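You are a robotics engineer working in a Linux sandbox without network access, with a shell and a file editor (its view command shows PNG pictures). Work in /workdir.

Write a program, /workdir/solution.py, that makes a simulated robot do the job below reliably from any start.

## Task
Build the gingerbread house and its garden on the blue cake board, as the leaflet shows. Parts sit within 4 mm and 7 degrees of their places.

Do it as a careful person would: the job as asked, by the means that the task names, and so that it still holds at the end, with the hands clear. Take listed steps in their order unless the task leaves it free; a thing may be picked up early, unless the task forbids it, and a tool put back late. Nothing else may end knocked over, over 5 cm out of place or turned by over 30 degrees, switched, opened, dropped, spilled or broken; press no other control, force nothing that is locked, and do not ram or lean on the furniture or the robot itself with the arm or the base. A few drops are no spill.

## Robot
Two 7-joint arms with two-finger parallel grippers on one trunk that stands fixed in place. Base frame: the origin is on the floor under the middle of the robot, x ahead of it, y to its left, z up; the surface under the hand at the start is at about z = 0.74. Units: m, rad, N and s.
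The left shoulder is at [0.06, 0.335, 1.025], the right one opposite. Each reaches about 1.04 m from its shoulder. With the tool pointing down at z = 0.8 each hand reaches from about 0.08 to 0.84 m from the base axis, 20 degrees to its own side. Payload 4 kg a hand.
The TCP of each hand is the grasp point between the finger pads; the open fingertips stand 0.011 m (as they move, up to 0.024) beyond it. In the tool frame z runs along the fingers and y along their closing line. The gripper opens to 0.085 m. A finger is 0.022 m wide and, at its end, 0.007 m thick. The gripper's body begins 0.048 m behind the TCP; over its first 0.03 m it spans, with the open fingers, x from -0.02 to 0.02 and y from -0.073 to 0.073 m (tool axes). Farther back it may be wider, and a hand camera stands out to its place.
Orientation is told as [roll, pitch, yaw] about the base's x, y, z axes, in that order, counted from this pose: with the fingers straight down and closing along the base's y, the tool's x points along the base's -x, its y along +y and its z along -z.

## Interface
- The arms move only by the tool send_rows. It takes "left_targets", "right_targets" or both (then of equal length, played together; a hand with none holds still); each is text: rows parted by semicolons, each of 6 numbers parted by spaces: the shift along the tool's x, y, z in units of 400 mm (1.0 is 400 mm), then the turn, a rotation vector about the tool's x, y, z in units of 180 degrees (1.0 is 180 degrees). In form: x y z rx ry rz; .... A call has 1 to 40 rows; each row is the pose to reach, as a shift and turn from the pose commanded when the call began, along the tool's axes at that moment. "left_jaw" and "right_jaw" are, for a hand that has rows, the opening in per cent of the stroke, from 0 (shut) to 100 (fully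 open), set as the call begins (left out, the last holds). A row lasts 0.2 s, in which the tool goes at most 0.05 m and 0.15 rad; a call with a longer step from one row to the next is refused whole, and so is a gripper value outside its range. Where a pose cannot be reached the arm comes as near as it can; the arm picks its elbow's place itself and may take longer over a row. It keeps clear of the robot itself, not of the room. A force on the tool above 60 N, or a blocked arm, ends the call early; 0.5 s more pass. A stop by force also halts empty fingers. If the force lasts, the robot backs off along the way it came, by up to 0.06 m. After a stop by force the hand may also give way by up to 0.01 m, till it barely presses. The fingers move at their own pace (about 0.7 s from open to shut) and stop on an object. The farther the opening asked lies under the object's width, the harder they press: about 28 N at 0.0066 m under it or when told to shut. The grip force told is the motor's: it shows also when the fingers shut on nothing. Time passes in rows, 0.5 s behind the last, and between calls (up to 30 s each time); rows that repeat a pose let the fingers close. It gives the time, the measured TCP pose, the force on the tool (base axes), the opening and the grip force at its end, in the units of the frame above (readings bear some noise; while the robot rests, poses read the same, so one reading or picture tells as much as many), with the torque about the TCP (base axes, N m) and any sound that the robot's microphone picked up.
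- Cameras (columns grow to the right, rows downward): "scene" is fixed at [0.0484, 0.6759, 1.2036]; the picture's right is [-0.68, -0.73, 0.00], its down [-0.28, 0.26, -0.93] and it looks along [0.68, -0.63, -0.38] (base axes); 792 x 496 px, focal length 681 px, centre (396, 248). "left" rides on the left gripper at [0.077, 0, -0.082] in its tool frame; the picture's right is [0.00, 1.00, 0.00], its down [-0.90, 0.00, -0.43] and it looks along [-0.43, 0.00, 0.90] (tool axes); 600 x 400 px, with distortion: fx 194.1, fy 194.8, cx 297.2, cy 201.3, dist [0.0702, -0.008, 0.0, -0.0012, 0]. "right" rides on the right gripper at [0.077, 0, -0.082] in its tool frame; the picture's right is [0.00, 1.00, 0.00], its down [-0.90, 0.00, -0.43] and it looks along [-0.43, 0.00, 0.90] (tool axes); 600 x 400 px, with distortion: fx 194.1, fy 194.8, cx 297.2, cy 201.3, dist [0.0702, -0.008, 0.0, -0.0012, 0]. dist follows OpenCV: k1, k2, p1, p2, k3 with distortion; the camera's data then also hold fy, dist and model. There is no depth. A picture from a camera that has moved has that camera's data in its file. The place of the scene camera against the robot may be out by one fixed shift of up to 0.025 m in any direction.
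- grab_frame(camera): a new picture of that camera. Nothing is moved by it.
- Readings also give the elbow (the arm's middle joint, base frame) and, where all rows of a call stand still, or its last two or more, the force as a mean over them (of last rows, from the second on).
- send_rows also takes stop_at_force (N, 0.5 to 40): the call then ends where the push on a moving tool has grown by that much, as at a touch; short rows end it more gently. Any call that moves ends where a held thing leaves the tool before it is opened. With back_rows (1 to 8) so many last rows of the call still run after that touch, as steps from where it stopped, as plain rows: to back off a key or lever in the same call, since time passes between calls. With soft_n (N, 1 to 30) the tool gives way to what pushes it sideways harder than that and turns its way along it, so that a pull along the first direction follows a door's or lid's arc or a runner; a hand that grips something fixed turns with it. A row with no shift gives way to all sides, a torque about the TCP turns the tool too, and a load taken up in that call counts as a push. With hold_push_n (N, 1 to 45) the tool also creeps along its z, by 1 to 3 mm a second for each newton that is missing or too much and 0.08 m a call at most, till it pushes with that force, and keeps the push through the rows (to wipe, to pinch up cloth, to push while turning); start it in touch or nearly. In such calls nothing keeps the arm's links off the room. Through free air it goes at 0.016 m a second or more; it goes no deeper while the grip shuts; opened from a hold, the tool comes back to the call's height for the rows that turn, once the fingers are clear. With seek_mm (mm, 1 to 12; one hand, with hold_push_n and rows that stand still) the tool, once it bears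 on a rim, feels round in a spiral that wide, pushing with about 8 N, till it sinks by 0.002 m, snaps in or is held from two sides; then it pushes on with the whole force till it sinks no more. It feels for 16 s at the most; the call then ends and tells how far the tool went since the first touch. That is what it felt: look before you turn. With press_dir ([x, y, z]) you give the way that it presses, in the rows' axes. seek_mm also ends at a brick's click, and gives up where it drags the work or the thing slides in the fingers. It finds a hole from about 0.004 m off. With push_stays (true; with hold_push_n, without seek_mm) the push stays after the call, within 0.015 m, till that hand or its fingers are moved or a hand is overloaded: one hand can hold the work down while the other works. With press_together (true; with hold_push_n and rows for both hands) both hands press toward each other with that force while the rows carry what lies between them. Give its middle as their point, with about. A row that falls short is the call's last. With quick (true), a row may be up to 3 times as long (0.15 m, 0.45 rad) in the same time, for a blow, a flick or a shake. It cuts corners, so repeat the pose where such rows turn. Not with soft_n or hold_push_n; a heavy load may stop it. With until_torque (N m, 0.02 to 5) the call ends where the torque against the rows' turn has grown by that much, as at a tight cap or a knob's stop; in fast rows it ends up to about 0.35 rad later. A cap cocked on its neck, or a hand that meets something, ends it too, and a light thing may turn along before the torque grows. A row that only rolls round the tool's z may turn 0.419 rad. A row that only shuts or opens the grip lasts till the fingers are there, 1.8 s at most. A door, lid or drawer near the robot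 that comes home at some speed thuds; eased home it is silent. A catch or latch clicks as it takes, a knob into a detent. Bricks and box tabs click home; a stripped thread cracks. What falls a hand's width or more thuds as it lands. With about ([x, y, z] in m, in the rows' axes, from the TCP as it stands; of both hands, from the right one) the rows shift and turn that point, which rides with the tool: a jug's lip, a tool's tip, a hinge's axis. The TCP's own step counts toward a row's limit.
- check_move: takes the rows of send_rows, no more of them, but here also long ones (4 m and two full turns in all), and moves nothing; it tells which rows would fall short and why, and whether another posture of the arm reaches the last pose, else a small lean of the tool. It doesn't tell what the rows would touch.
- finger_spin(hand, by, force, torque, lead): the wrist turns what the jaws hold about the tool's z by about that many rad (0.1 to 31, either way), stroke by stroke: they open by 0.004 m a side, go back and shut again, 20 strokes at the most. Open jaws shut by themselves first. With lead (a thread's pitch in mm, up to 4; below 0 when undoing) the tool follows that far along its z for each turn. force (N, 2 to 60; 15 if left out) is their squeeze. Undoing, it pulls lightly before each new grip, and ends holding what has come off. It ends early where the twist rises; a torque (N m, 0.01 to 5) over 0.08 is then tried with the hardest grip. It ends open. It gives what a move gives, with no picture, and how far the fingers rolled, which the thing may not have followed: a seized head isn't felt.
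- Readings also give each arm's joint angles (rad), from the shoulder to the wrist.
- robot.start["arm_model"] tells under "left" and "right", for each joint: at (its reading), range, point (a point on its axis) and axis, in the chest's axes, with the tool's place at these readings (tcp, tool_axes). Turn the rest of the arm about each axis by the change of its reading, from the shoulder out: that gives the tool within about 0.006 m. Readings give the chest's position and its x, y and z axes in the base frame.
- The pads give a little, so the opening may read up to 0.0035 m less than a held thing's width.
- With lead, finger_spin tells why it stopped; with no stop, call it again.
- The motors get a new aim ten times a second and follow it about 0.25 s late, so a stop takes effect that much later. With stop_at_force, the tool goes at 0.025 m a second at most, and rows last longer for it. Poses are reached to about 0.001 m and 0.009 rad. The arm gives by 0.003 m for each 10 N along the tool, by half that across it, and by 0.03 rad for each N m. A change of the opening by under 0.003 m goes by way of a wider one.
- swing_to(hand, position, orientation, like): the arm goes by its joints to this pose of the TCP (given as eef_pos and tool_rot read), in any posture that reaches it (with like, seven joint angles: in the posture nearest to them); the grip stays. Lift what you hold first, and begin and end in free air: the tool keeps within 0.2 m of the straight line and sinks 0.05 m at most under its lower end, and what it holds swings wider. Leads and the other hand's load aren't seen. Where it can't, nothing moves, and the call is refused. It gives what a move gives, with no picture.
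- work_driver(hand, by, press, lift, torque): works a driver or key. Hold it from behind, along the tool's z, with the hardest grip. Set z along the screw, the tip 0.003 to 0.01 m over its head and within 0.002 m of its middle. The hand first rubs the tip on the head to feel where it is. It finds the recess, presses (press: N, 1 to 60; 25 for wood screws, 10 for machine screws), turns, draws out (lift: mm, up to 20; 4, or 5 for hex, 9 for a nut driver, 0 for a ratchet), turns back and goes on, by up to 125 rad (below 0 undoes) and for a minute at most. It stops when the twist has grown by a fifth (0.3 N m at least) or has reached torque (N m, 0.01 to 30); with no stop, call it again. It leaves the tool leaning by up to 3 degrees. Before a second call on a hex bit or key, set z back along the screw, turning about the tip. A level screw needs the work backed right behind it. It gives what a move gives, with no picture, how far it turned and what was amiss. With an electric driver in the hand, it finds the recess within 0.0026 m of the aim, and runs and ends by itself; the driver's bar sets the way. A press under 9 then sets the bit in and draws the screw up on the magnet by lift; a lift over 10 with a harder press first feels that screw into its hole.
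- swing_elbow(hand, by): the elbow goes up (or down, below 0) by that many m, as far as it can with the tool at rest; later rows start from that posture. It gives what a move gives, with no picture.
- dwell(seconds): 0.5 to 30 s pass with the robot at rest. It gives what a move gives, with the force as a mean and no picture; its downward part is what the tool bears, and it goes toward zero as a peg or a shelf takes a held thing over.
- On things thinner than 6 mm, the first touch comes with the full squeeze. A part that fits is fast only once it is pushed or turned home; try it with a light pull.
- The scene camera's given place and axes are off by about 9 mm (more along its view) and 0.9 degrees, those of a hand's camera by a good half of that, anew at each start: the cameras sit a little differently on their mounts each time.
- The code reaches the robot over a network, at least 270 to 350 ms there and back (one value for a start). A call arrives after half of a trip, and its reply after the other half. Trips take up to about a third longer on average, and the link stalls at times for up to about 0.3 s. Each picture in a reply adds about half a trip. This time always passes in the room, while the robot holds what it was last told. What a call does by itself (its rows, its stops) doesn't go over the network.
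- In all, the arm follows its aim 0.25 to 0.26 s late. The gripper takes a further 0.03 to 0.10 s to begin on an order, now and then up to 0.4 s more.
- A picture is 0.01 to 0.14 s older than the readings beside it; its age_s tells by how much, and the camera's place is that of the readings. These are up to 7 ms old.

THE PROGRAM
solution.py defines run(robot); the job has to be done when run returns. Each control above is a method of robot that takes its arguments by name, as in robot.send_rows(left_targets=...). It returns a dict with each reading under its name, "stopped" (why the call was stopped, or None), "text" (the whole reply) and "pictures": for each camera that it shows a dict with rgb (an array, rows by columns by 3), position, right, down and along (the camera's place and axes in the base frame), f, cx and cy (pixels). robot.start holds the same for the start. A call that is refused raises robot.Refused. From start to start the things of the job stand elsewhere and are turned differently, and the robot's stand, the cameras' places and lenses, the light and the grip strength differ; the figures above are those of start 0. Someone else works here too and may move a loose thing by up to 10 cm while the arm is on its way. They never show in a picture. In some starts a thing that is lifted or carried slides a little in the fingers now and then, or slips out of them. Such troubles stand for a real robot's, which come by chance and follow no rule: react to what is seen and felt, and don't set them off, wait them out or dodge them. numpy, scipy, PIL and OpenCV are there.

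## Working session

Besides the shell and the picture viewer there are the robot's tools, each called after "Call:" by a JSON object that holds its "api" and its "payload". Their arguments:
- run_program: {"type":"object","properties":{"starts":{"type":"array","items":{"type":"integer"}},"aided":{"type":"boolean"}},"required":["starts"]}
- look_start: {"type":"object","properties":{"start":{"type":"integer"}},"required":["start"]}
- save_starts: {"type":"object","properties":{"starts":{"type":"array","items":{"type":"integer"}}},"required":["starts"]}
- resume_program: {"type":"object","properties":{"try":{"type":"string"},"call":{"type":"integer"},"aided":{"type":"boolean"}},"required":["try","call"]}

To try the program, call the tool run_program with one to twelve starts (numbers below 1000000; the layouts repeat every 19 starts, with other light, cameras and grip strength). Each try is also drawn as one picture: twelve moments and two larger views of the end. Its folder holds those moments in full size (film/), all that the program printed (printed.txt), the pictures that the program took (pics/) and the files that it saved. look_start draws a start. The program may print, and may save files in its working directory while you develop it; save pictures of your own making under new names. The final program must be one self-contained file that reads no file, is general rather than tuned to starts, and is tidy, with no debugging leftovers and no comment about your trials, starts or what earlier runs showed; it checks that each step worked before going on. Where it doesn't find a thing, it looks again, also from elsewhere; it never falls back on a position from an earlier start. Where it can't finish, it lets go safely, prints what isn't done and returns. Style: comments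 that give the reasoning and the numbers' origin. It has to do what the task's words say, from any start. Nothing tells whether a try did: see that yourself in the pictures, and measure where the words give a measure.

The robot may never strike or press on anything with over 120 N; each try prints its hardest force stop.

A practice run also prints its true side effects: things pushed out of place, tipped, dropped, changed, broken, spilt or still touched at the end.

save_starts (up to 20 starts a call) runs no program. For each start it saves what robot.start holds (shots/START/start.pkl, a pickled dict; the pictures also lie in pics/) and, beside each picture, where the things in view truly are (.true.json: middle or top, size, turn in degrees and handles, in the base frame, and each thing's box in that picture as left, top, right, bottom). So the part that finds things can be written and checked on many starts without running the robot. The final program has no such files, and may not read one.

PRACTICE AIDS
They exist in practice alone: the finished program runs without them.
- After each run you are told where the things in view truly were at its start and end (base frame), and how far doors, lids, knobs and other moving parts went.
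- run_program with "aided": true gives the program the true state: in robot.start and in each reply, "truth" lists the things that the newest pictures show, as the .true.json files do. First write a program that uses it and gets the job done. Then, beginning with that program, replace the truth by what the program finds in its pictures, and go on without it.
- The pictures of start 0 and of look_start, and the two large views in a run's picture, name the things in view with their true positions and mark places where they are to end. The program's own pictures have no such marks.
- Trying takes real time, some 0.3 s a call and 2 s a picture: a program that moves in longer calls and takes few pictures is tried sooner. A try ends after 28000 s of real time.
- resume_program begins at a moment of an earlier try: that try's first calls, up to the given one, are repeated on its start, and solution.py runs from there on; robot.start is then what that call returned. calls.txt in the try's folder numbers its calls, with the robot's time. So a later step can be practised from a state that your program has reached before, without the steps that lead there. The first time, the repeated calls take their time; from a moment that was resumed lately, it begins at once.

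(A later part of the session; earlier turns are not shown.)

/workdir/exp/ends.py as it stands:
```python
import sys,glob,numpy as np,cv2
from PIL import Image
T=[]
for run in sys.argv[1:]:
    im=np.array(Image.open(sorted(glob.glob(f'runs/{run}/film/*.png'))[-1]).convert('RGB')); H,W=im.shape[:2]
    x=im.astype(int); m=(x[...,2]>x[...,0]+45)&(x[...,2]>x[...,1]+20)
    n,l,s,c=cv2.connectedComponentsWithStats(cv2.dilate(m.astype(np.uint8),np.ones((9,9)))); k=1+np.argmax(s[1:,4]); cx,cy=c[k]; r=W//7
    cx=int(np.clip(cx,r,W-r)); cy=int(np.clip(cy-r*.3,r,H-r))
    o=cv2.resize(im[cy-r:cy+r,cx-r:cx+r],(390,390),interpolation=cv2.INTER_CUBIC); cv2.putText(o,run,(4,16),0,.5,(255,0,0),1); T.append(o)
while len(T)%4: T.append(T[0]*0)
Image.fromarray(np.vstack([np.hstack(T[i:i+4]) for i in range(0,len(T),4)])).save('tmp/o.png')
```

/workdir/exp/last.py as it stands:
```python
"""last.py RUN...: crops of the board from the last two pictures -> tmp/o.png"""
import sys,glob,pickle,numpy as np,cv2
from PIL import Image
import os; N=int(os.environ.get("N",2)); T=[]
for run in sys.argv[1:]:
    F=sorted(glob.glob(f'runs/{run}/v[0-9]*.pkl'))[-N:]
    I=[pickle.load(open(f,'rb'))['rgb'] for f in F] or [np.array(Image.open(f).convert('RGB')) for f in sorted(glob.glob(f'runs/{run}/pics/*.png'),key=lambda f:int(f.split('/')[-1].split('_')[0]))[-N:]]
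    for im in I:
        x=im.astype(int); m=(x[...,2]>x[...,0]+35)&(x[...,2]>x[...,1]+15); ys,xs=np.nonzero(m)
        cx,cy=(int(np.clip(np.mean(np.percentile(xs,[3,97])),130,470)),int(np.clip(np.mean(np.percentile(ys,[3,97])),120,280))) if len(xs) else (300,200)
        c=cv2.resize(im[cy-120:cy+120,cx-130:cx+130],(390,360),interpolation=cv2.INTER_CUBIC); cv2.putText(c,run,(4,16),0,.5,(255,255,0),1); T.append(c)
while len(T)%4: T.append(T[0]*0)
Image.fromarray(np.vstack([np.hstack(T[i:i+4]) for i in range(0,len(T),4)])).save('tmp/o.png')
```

Call:
{"api": "run_program", "payload": {"starts": [122,116,131,114,117,119,121,124]}}

```text
start 122: the program ran to its end; ended at 1677 s after 1146 calls; force stops 0; side effects: none; picture: runs/026_start122/film.png
truly, at the start (base frame, m): blue cake board middle [0.672, 0.027, 0.752], turned -88.0 degrees; gingerbread door gable middle [0.69, 0.284, 0.797], turned -95.0 degrees; gingerbread window gable middle [0.755, 0.277, 0.797], turned -95.0 degrees; gingerbread wall middle [0.561, 0.296, 0.776], turned -95.0 degrees; forked tree half middle [0.574, 0.43, 0.78], turned -95.0 degrees; pointed tree half middle [0.703, 0.418, 0.795], turned -95.0 degrees; gingerbread fence middle [0.589, -0.225, 0.766], turned -87.0 degrees; gingerbread roof panel middle [0.691, -0.321, 0.77], turned 109.0 degrees; lollipop middle [0.841, -0.425, 0.748], turned 146.0 degrees; gingerbread wall middle [0.626, 0.29, 0.776], turned -95.0 degrees; forked tree half middle [0.639, 0.424, 0.78], turned -95.0 degrees; pointed tree half middle [0.768, 0.412, 0.795], turned -95.0 degrees; gingerbread fence middle [0.597, -0.349, 0.766], turned -87.0 degrees; gingerbread roof panel middle [0.594, -0.474, 0.756], turned 58.0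 degrees; lollipop middle [0.675, -0.211, 0.761], turned -49.0 degrees; gingerbread gate middle [0.518, -0.203, 0.77], turned -87.0 degrees
truly, at the end (base frame, m): blue cake board middle [0.672, 0.027, 0.752], turned -88.0 degrees; gingerbread door gable middle [0.655, 0.027, 0.801], turned 92.0 degrees; gingerbread window gable middle [0.739, 0.03, 0.801], turned 92.0 degrees; gingerbread wall middle [0.698, -0.007, 0.78], turned 2.0 degrees; forked tree half middle [0.698, 0.137, 0.784], turned -88.0 degrees; pointed tree half middle [0.706, -0.08, 0.799], turned -178.0 degrees; gingerbread fence middle [0.596, -0.065, 0.77], turned 92.0 degrees; gingerbread roof panel middle [0.698, -0.007, 0.831], turned 92.0 degrees; lollipop middle [0.634, 0.106, 0.784], turned 77.0 degrees; gingerbread wall middle [0.695, 0.065, 0.78], turned -178.0 degrees; forked tree half middle [0.706, -0.08, 0.784], turned -88.0 degrees; pointed tree half middle [0.699, 0.137, 0.799], turned -178.0 degrees; gingerbread fence middle [0.588, 0.114, 0.77], turned 92.0 degrees; gingerbread roof panel middle [0.695, 0.065, 0.831], turned 92.0 degrees; lollipop middle [0.64, -0.054, 0.784], turned 172.0 degrees; gingerbread gate middle [0.591, 0.025, 0.774], turned 92.0 degrees
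Trouble: the roof panel is no longer where it was.
Trouble: the forked tree half has turned so far in the fingers that the hand must come anew.
Trouble: the pointed tree half has slipped in the left hand.
All parts sit in their places.

start 116: the program ran to its end; ended at 2170 s after 1559 calls; force stops 0; side effects: none; picture: runs/026_start116/film.png
truly, at the start (base frame, m): blue cake board middle [0.71, 0.074, 0.752], turned -179.0 degrees; gingerbread door gable middle [0.707, 0.35, 0.797], turned -77.0 degrees; gingerbread window gable middle [0.77, 0.364, 0.797], turned -77.0 degrees; gingerbread wall middle [0.58, 0.321, 0.776], turned -77.0 degrees; forked tree half middle [0.551, 0.453, 0.78], turned -77.0 degrees; pointed tree half middle [0.677, 0.481, 0.795], turned -77.0 degrees; gingerbread fence middle [0.606, -0.183, 0.766], turned -83.0 degrees; gingerbread roof panel middle [0.714, -0.153, 0.77], turned -124.0 degrees; lollipop middle [0.908, -0.161, 0.748], turned -164.0 degrees; gingerbread wall middle [0.644, 0.335, 0.776], turned -77.0 degrees; forked tree half middle [0.614, 0.467, 0.78], turned -77.0 degrees; pointed tree half middle [0.741, 0.496, 0.795], turned -77.0 degrees; gingerbread fence middle [0.621, -0.306, 0.766], turned -83.0 degrees; gingerbread roof panel middle [0.789, -0.295, 0.77], turned 139.0 degrees; lollipop middle [0.568, -0.175, 0.756], turned -158.0 degrees; gingerbread gate middle [0.533, -0.166, 0.77], turned -83.0 degrees
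truly, at the end (base frame, m): blue cake board middle [0.671, 0.075, 0.752], turned -178.0 degrees; gingerbread door gable middle [0.67, 0.091, 0.801], turned 2.0 degrees; gingerbread window gable middle [0.673, 0.007, 0.801], turned 2.0 degrees; gingerbread wall middle [0.708, 0.051, 0.78], turned 92.0 degrees; forked tree half middle [0.78, 0.047, 0.784], turned -179.0 degrees; pointed tree half middle [0.564, 0.041, 0.799], turned -89.0 degrees; gingerbread fence middle [0.758, 0.157, 0.77], turned 1.0 degrees; gingerbread roof panel middle [0.707, 0.052, 0.831], turned -178.0 degrees; lollipop middle [0.59, 0.108, 0.784], turned 79.0 degrees; gingerbread wall middle [0.636, 0.048, 0.78], turned 92.0 degrees; forked tree half middle [0.564, 0.042, 0.784], turned -179.0 degrees; pointed tree half middle [0.78, 0.046, 0.799], turned -89.0 degrees; gingerbread fence middle [0.578, 0.153, 0.77], turned -178.0 degrees; gingerbread roof panel middle [0.635, 0.049, 0.831], turned 2.0 degrees; lollipop middle [0.75, 0.112, 0.784], turned 17.0 degrees; gingerbread gate middle [0.669, 0.155, 0.774], turned 1.0 degrees
Trouble: the forked tree half cannot be set down as it lies in the hand.
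Trouble: the forked tree half cannot be set down as it lies in the hand.
Trouble: the pointed tree half has slipped in the left hand.
Trouble: the pointed tree half has slipped in the left hand.
Trouble: the lollipop did not go home.
All parts sit in their places.

start 131: the program ran to its end; ended at 8080 s after 5717 calls; force stops 0; side effects: gh fork0 on the floor; picture: runs/026_start131/film.png
truly, at the start (base frame, m): blue cake board middle [0.73, 0.101, 0.752], turned 89.0 degrees; gingerbread door gable middle [0.717, 0.365, 0.797], turned -104.0 degrees; gingerbread window gable middle [0.78, 0.349, 0.797], turned -104.0 degrees; gingerbread wall middle [0.59, 0.395, 0.776], turned -104.0 degrees; forked tree half middle [0.622, 0.527, 0.78], turned -104.0 degrees; pointed tree half middle [0.749, 0.496, 0.795], turned -104.0 degrees; gingerbread fence middle [0.617, -0.177, 0.766], turned -91.0 degrees; gingerbread roof panel middle [0.747, -0.182, 0.77], turned -91.0 degrees; lollipop middle [0.528, -0.372, 0.751], turned -29.0 degrees; gingerbread wall middle [0.653, 0.38, 0.776], turned -104.0 degrees; forked tree half middle [0.686, 0.511, 0.78], turned -104.0 degrees; pointed tree half middle [0.812, 0.48, 0.795], turned -104.0 degrees; gingerbread fence middle [0.614, -0.3, 0.766], turned -91.0 degrees; gingerbread roof panel middle [0.825, -0.324, 0.763], turned -155.0 degrees; lollipop middle [0.596, -0.411, 0.748], turned -9.0 degrees; gingerbread gate middle [0.547, -0.149, 0.77], turned -91.0 degrees
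truly, at the end (base frame, m): blue cake board middle [0.7, 0.101, 0.752], turned 90.0 degrees; gingerbread door gable middle [0.716, 0.101, 0.801], turned 90.0 degrees; gingerbread window gable middle [0.632, 0.101, 0.801], turned -90.0 degrees; gingerbread wall middle [0.674, 0.065, 0.78], turned 0.0 degrees; forked tree half middle [0.311, 0.098, 0.003], turned -24.0 degrees; pointed tree half middle [0.528, -0.05, 0.787], turned 144.0 degrees; gingerbread fence middle [0.617, -0.177, 0.766], turned -91.0 degrees; gingerbread roof panel middle [0.674, 0.065, 0.831], turned 90.0 degrees; lollipop middle [0.528, -0.372, 0.751], turned -29.0 degrees; gingerbread wall middle [0.674, 0.137, 0.78], turned -180.0 degrees; pointed tree half middle [0.812, 0.48, 0.795], turned -104.0 degrees; gingerbread fence middle [0.614, -0.3, 0.766], turned -91.0 degrees; gingerbread roof panel middle [0.674, 0.137, 0.831], turned -90.0 degrees; lollipop middle [0.596, -0.411, 0.748], turned -9.0 degrees; gingerbread gate middle [0.547, -0.149, 0.77], turned -91.0 degrees; gingerbread chimney middle [0.673, 0.101, 0.867], turned -90.0 degrees
Trouble: the forked tree half has slipped in the left hand.
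Trouble: the forked tree half is not to be seen.
Trouble: the forked tree half is not to be seen.
Trouble: the forked tree half is not to be seen.
Trouble: the forked tree half is not to be seen.
Trouble: the forked tree half is not to be seen.
Trouble: the forked tree half is no longer where it was.
Trouble: the forked tree half is not to be seen.
Trouble: the forked tree half is not to be seen.
Trouble: the forked tree half is not to be seen.
Trouble: the forked tree half is not to be seen.
Trouble: the forked tree half is not to be seen.
Trouble: the forked tree half is not to be seen.
Trouble: the forked tree half is not to be seen.
Trouble: the forked tree half is not to be seen.
Trouble: the forked tree half is not to be seen.
Trouble: the forked tree half is not to be seen.
Trouble: the forked tree half is not to be seen.
Trouble: the forked tree half is not to be seen.
Trouble: the forked tree half is not to be seen.
Trouble: the forked tree half is not to be seen.
Trouble: the forked tree half is not to be seen.
Trouble: the forked tree half is not to be seen.
Trouble: the forked tree half is not to be seen.
Trouble: the forked tree half is not to be seen.
Trouble: the forked tree half is not to be seen.
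Not in place: forked tree half, pointed tree half, pointed tree half, lollipop, lollipop, fence, gate, fence.

start 114: the program ran to its end; ended at 1660 s after 1163 calls; force stops 0; side effects: none; picture: runs/026_start114/film.png
truly, at the start (base frame, m): blue cake board middle [0.683, 0.052, 0.752], turned -84.0 degrees; gingerbread door gable middle [0.728, 0.308, 0.797], turned -93.0 degrees; gingerbread window gable middle [0.792, 0.305, 0.797], turned -93.0 degrees; gingerbread wall middle [0.598, 0.313, 0.776], turned -93.0 degrees; forked tree half middle [0.604, 0.448, 0.78], turned -93.0 degrees; pointed tree half middle [0.734, 0.443, 0.795], turned -93.0 degrees; gingerbread fence middle [0.623, -0.264, 0.766], turned -89.0 degrees; gingerbread roof panel middle [0.779, -0.235, 0.77], turned 77.0 degrees; lollipop middle [0.527, -0.306, 0.752], turned -101.0 degrees; gingerbread wall middle [0.663, 0.311, 0.776], turned -93.0 degrees; forked tree half middle [0.669, 0.445, 0.78], turned -93.0 degrees; pointed tree half middle [0.798, 0.44, 0.795], turned -93.0 degrees; gingerbread fence middle [0.625, -0.388, 0.766], turned -89.0 degrees; gingerbread roof panel middle [0.711, -0.384, 0.769], turned 19.0 degrees; lollipop middle [0.493, -0.393, 0.748], turned 145.0 degrees; gingerbread gate middle [0.552, -0.239, 0.77], turned -89.0 degrees
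truly, at the end (base frame, m): blue cake board middle [0.683, 0.052, 0.752], turned -84.0 degrees; gingerbread door gable middle [0.666, 0.05, 0.801], turned 96.0 degrees; gingerbread window gable middle [0.749, 0.058, 0.801], turned 96.0 degrees; gingerbread wall middle [0.712, 0.019, 0.78], turned 6.0 degrees; forked tree half middle [0.701, 0.163, 0.784], turned -84.0 degrees; pointed tree half middle [0.723, -0.053, 0.799], turned -174.0 degrees; gingerbread fence middle [0.612, -0.045, 0.77], turned 96.0 degrees; gingerbread roof panel middle [0.712, 0.018, 0.831], turned 96.0 degrees; lollipop middle [0.655, -0.031, 0.784], turned 109.0 degrees; gingerbread wall middle [0.704, 0.091, 0.78], turned 6.0 degrees; pointed tree half middle [0.701, 0.163, 0.799], turned -174.0 degrees; gingerbread fence middle [0.593, 0.134, 0.77], turned -84.0 degrees; gingerbread roof panel middle [0.704, 0.09, 0.831], turned 96.0 degrees; lollipop middle [0.64, 0.129, 0.784], turned 21.0 degrees; gingerbread gate middle [0.603, 0.044, 0.774], turned 96.0 degrees; gingerbread chimney middle [0.707, 0.054, 0.867], turned -84.0 degrees
Trouble: the roof panel has slipped in the right hand.
Trouble: the lollipop did not go home.
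Trouble: the lollipop did not go home.
All parts sit in their places.

start 117: the program ran to its end; ended at 2001 s after 1399 calls; force stops 0; side effects: none; picture: runs/026_start117/film.png
truly, at the start (base frame, m): blue cake board middle [0.521, 0.02, 0.752], turned 175.0 degrees; gingerbread door gable middle [0.587, 0.317, 0.797], turned -73.0 degrees; gingerbread window gable middle [0.649, 0.336, 0.797], turned -73.0 degrees; gingerbread wall middle [0.463, 0.28, 0.776], turned -73.0 degrees; forked tree half middle [0.423, 0.409, 0.78], turned -73.0 degrees; pointed tree half middle [0.548, 0.447, 0.795], turned -73.0 degrees; gingerbread fence middle [0.473, -0.271, 0.766], turned -82.0 degrees; gingerbread roof panel middle [0.613, -0.163, 0.763], turned -103.0 degrees; lollipop middle [0.372, -0.319, 0.752], turned -86.0 degrees; gingerbread wall middle [0.525, 0.299, 0.776], turned -73.0 degrees; forked tree half middle [0.486, 0.428, 0.78], turned -73.0 degrees; pointed tree half middle [0.61, 0.465, 0.795], turned -73.0 degrees; gingerbread fence middle [0.489, -0.393, 0.766], turned -82.0 degrees; gingerbread roof panel middle [0.64, -0.469, 0.764], turned -164.0 degrees; lollipop middle [0.518, -0.351, 0.756], turned 15.0 degrees; gingerbread gate middle [0.4, -0.254, 0.77], turned -82.0 degrees
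truly, at the end (base frame, m): blue cake board middle [0.521, 0.02, 0.752], turned 175.0 degrees; gingerbread door gable middle [0.522, 0.036, 0.801], turned 175.0 degrees; gingerbread window gable middle [0.515, -0.048, 0.801], turned 175.0 degrees; gingerbread wall middle [0.555, -0.009, 0.78], turned -94.0 degrees; forked tree half middle [0.627, -0.02, 0.784], turned -5.0 degrees; pointed tree half middle [0.626, -0.02, 0.799], turned 85.0 degrees; gingerbread fence middle [0.438, 0.108, 0.77], turned -5.0 degrees; gingerbread roof panel middle [0.554, -0.009, 0.831], turned 175.0 degrees; lollipop middle [0.604, 0.048, 0.784], turned 172.0 degrees; gingerbread wall middle [0.483, -0.003, 0.78], turned -94.0 degrees; forked tree half middle [0.411, 0.0, 0.784], turned -5.0 degrees; pointed tree half middle [0.412, 0.001, 0.799], turned -95.0 degrees; gingerbread fence middle [0.617, 0.091, 0.77], turned 175.0 degrees; gingerbread roof panel middle [0.483, -0.001, 0.831], turned 175.0 degrees; lollipop middle [0.444, 0.061, 0.784], turned 47.0 degrees; gingerbread gate middle [0.528, 0.1, 0.774], turned 175.0 degrees
Trouble: the chimney is no longer where it was.
Trouble: the lollipop cannot be set down as it lies in the hand.
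Trouble: the gate did not go home.
Trouble: the fence did not go home.
All parts sit in their places.

start 119: the program ran to its end; ended at 1438 s after 1072 calls; force stops 0; side effects: none; picture: runs/026_start119/film.png
truly, at the start (base frame, m): blue cake board middle [0.638, 0.067, 0.752], turned -92.0 degrees; gingerbread door gable middle [0.612, 0.374, 0.797], turned -70.0 degrees; gingerbread window gable middle [0.673, 0.397, 0.797], turned -70.0 degrees; gingerbread wall middle [0.49, 0.33, 0.776], turned -70.0 degrees; forked tree half middle [0.443, 0.456, 0.78], turned -70.0 degrees; pointed tree half middle [0.565, 0.501, 0.795], turned -70.0 degrees; gingerbread fence middle [0.541, -0.173, 0.766], turned -92.0 degrees; gingerbread roof panel middle [0.75, -0.253, 0.762], turned 16.0 degrees; lollipop middle [0.566, -0.448, 0.748], turned 66.0 degrees; gingerbread wall middle [0.551, 0.352, 0.776], turned -70.0 degrees; forked tree half middle [0.504, 0.479, 0.78], turned -70.0 degrees; pointed tree half middle [0.626, 0.523, 0.795], turned -70.0 degrees; gingerbread fence middle [0.536, -0.297, 0.766], turned -92.0 degrees; gingerbread roof panel middle [0.621, -0.321, 0.769], turned 178.0 degrees; lollipop middle [0.423, -0.046, 0.748], turned -101.0 degrees; gingerbread gate middle [0.472, -0.145, 0.77], turned -92.0 degrees
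truly, at the end (base frame, m): blue cake board middle [0.639, 0.067, 0.752], turned -92.0 degrees; gingerbread door gable middle [0.621, 0.068, 0.801], turned -92.0 degrees; gingerbread window gable middle [0.705, 0.065, 0.801], turned -92.0 degrees; gingerbread wall middle [0.664, 0.102, 0.78], turned 178.0 degrees; forked tree half middle [0.672, 0.175, 0.784], turned 89.0 degrees; pointed tree half middle [0.672, 0.175, 0.799], turned 178.0 degrees; gingerbread fence middle [0.561, 0.161, 0.77], turned -92.0 degrees; gingerbread roof panel middle [0.662, 0.031, 0.831], turned -92.0 degrees; lollipop middle [0.601, -0.012, 0.784], turned -168.0 degrees; gingerbread wall middle [0.662, 0.03, 0.78], turned 178.0 degrees; forked tree half middle [0.666, -0.042, 0.784], turned 88.0 degrees; pointed tree half middle [0.666, -0.042, 0.799], turned 178.0 degrees; gingerbread fence middle [0.555, -0.02, 0.77], turned -92.0 degrees; gingerbread roof panel middle [0.666, 0.103, 0.831], turned -92.0 degrees; lollipop middle [0.606, 0.148, 0.784], turned 152.0 degrees; gingerbread gate middle [0.559, 0.071, 0.774], turned 87.0 degrees
All parts sit in their places.

start 121: the program ran to its end; ended at 1656 s after 1193 calls; force stops 0; side effects: none; picture: runs/026_start121/film.png
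truly, at the start (base frame, m): blue cake board middle [0.542, 0.042, 0.752], turned -166.0 degrees; gingerbread door gable middle [0.563, 0.307, 0.797], turned -86.0 degrees; gingerbread window gable middle [0.628, 0.312, 0.797], turned -86.0 degrees; gingerbread wall middle [0.433, 0.299, 0.776], turned -86.0 degrees; forked tree half middle [0.424, 0.434, 0.78], turned -86.0 degrees; pointed tree half middle [0.554, 0.442, 0.795], turned -86.0 degrees; gingerbread fence middle [0.497, -0.274, 0.766], turned -101.0 degrees; gingerbread roof panel middle [0.651, -0.268, 0.77], turned 22.0 degrees; lollipop middle [0.774, -0.338, 0.748], turned 133.0 degrees; gingerbread wall middle [0.498, 0.303, 0.776], turned -86.0 degrees; forked tree half middle [0.489, 0.438, 0.78], turned -86.0 degrees; pointed tree half middle [0.619, 0.446, 0.795], turned -86.0 degrees; gingerbread fence middle [0.473, -0.396, 0.766], turned -101.0 degrees; gingerbread roof panel middle [0.548, -0.481, 0.768], turned 173.0 degrees; lollipop middle [0.354, -0.404, 0.753], turned 17.0 degrees; gingerbread gate middle [0.433, -0.235, 0.77], turned -101.0 degrees
truly, at the end (base frame, m): blue cake board middle [0.542, 0.042, 0.752], turned -166.0 degrees; gingerbread door gable middle [0.538, 0.059, 0.801], turned -166.0 degrees; gingerbread window gable middle [0.558, -0.024, 0.801], turned -167.0 degrees; gingerbread wall middle [0.583, 0.026, 0.78], turned -76.0 degrees; forked tree half middle [0.655, 0.038, 0.784], turned -166.0 degrees; pointed tree half middle [0.655, 0.038, 0.799], turned 103.0 degrees; gingerbread fence middle [0.611, 0.14, 0.77], turned -166.0 degrees; gingerbread roof panel middle [0.583, 0.025, 0.831], turned 13.0 degrees; lollipop middle [0.456, 0.057, 0.784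], turned -44.0 degrees; gingerbread wall middle [0.513, 0.009, 0.78], turned -76.0 degrees; forked tree half middle [0.444, -0.014, 0.784], turned 14.0 degrees; pointed tree half middle [0.444, -0.015, 0.799], turned 104.0 degrees; gingerbread fence middle [0.436, 0.098, 0.77], turned 13.0 degrees; gingerbread roof panel middle [0.513, 0.009, 0.831], turned 13.0 degrees; lollipop middle [0.612, 0.095, 0.784], turned 68.0 degrees; gingerbread gate middle [0.524, 0.12, 0.774], turned 13.0 degrees
All parts sit in their places.

start 124: the program ran to its end; ended at 1555 s after 1073 calls; force stops 0; side effects: none; picture: runs/026_start124/film.png
truly, at the start (base frame, m): blue cake board middle [0.624, -0.034, 0.752], turned -179.0 degrees; gingerbread door gable middle [0.661, 0.184, 0.797], turned -107.0 degrees; gingerbread window gable middle [0.723, 0.164, 0.797], turned -107.0 degrees; gingerbread wall middle [0.537, 0.223, 0.776], turned -107.0 degrees; forked tree half middle [0.577, 0.351, 0.78], turned -107.0 degrees; pointed tree half middle [0.701, 0.312, 0.795], turned -107.0 degrees; gingerbread fence middle [0.574, -0.252, 0.766], turned -90.0 degrees; gingerbread roof panel middle [0.686, -0.22, 0.77], turned 61.0 degrees; lollipop middle [0.544, -0.189, 0.752], turned 26.0 degrees; gingerbread wall middle [0.599, 0.203, 0.776], turned -107.0 degrees; forked tree half middle [0.639, 0.332, 0.78], turned -107.0 degrees; pointed tree half middle [0.763, 0.293, 0.795], turned -107.0 degrees; gingerbread fence middle [0.574, -0.376, 0.766], turned -90.0 degrees; gingerbread roof panel middle [0.754, -0.442, 0.767], turned 80.0 degrees; lollipop middle [0.722, -0.53, 0.748], turned -9.0 degrees; gingerbread gate middle [0.504,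 -0.226, 0.77], turned -90.0 degrees
truly, at the end (base frame, m): blue cake board middle [0.624, -0.034, 0.752], turned -179.0 degrees; gingerbread door gable middle [0.622, -0.017, 0.801], turned 1.0 degrees; gingerbread window gable middle [0.624, -0.101, 0.801], turned -179.0 degrees; gingerbread wall middle [0.66, -0.058, 0.78], turned -89.0 degrees; forked tree half middle [0.732, -0.062, 0.784], turned -179.0 degrees; pointed tree half middle [0.515, -0.066, 0.799], turned -88.0 degrees; gingerbread fence middle [0.713, 0.049, 0.77], turned 1.0 degrees; gingerbread roof panel middle [0.587, -0.059, 0.831], turned -179.0 degrees; lollipop middle [0.543, -0.001, 0.784], turned 179.0 degrees; gingerbread wall middle [0.588, -0.06, 0.78], turned -89.0 degrees; forked tree half middle [0.516, -0.066, 0.784], turned 2.0 degrees; pointed tree half middle [0.732, -0.062, 0.799], turned -90.0 degrees; gingerbread fence middle [0.533, 0.044, 0.77], turned 1.0 degrees; gingerbread roof panel middle [0.659, -0.059, 0.831], turned -179.0 degrees; lollipop middle [0.702, 0.003, 0.784], turned 35.0 degrees; gingerbread gate middle [0.621, 0.046, 0.774], turned 1.0 degrees
Trouble: the fence did not go home.
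All parts sit in their places.
```

```bash
cd /workdir; cmp solution.py tmp/final_run026.py && echo same; timeout 20 python exp/chk.py <<'E'
122: b 672 27 752 -88, d 655 27 801 92, i 739 30 801 92, w 698 -7 780 2, k 698 137 784 -88, p 706 -80 799 -178, f 596 -65 770 92, r 698 -7 831 92, l 634 106 784 77, w 695 65 780 -178, k 706 -80 784 -88, p 699 137 799 -178, f 588 114 770 92, r 695 65 831 92, l 640 -54 784 172, g 591 25 774 92
116: b 671 75 752 -178, d 670 91 801 2, i 673 7 801 2, w 708 51 780 92, k 780 47 784 -179, p 564 41 799 -89, f 758 157 770 1, r 707 52 831 -178, l 590 108 784 79, w 636 48 780 92, k 564 42 784 -179, p 780 46 799 -89, f 578 153 770 -178, r 635 49 831 2, l 750 112 784 17, g 669 155 774 1
114: b 683 52 752 -84, d 666 50 801 96, i 749 58 801 96, w 712 19 780 6, k 701 163 784 -84, p 723 -53 799 -174, f 612 -45 770 96, r 712 18 831 96, l 655 -31 784 109, w 704 91 780 6, p 701 163 799 -174, f 593 134 770 -84, r 704 90 831 96, l 640 129 784 21, g 603 44 774 96, c 707 54 867 -84
117: b 521 20 752 175, d 522 36 801 175, i 515 -48 801 175, w 555 -9 780 -94, k 627 -20 784 -5, p 626 -20 799 85, f 438 108 770 -5, r 554 -9 831 175, l 604 48 784 172, w 483 -3 780 -94, k 411 0 784 -5, p 412 1 799 -95, f 617 91 770 175, r 483 -1 831 175, l 444 61 784 47, g 528 100 774 175
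119: b 639 67 752 -92, d 621 68 801 -92, i 705 65 801 -92, w 664 102 780 178, k 672 175 784 89, p 672 175 799 178, f 561 161 770 -92, r 662 31 831 -92, l 601 -12 784 -168, w 662 30 780 178, k 666 -42 784 88, p 666 -42 799 178, f 555 -20 770 -92, r 666 103 831 -92, l 606 148 784 152, g 559 71 774 87
121: b 542 42 752 -166, d 538 59 801 -166, i 558 -24 801 -167, w 583 26 780 -76, k 655 38 784 -166, p 655 38 799 103, f 611 140 770 -166, r 583 25 831 13, l 456 57 784 -44, w 513 9 780 -76, k 444 -14 784 14, p 444 -15 799 104, f 436 98 770 13, r 513 9 831 13, l 612 95 784 68, g 524 120 774 13
124: b 624 -34 752 -179, d 622 -17 801 1, i 624 -101 801 -179, w 660 -58 780 -89, k 732 -62 784 -179, p 515 -66 799 -88, f 713 49 770 1, r 587 -59 831 -179, l 543 -1 784 179, w 588 -60 780 -89, k 516 -66 784 2, p 732 -62 799 -90, f 533 44 770 1, r 659 -59 831 -179, l 702 3 784 35, g 621 46 774 1
E
timeout 20 python exp/ends.py 026_start122 026_start116 026_start114 026_start117 026_start119 026_start121 026_start124 026_start131; cp tmp/o.png tmp/o1.png; N=1 timeout 20 python exp/last.py 026_start122 026_start116 026_start114 026_start117 026_start119 026_start121 026_start124
```

```text
same
122 15 parts; worst mm g1.4 w1.4 r1.4 p1.3 ; lollipops 0.4 0.3 ; worst deg 0
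116 15 parts; worst mm p2.8 k1.8 f1.2 r1.1 ; lollipops 0.8 0.8 ; worst deg 1
114 15 parts; worst mm l1.6 p1.3 f1.3 f1.2 ; lollipops 1.6 1.1 ; worst deg 0
117 15 parts; worst mm p1.9 i1.3 k1.2 w1.2 ; lollipops 0.3 0.9 ; worst deg 1
119 15 parts; worst mm f1.7 k1.3 p1.3 g1.3 ; lollipops 0.4 0.8 ; worst deg 1
121 15 parts; worst mm p1.8 f1.7 g1.5 r1.5 ; lollipops 0.4 0.9 ; worst deg 1
124 15 parts; worst mm d1.7 g1.7 r1.6 r1.6 ; lollipops 0.7 1.5 ; worst deg 1
```

View /workdir/tmp/o1.png

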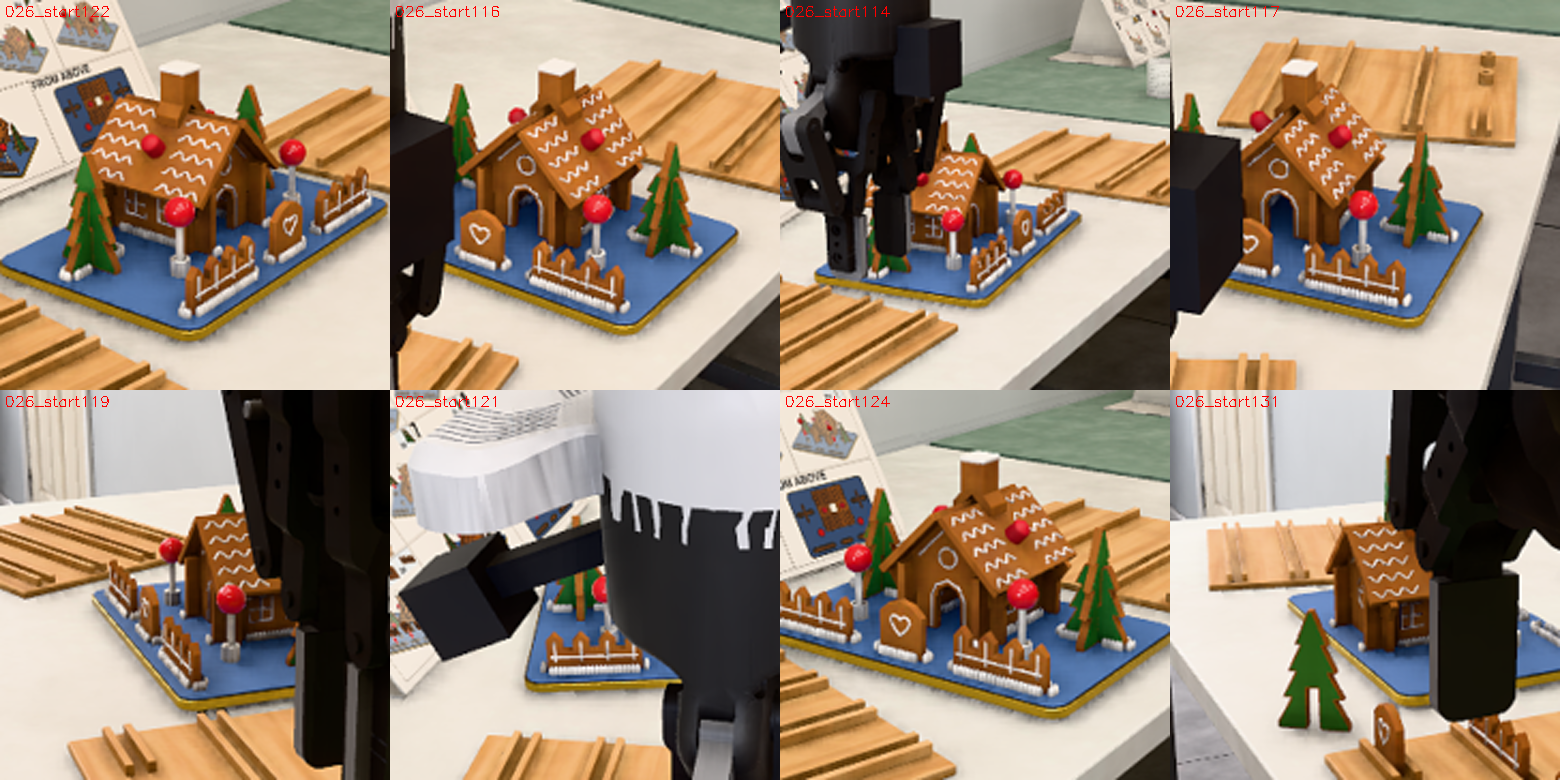

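View /workdir/tmp/o.png

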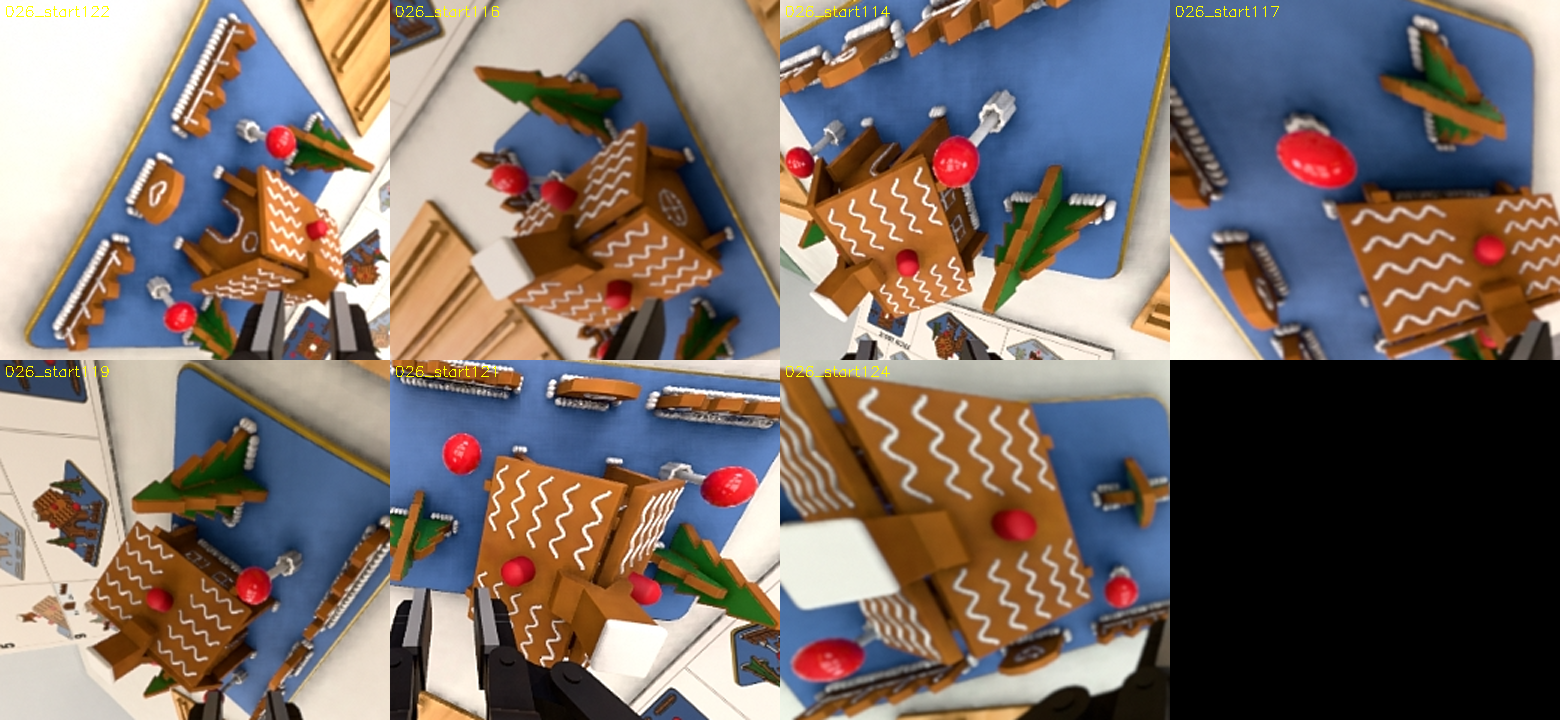

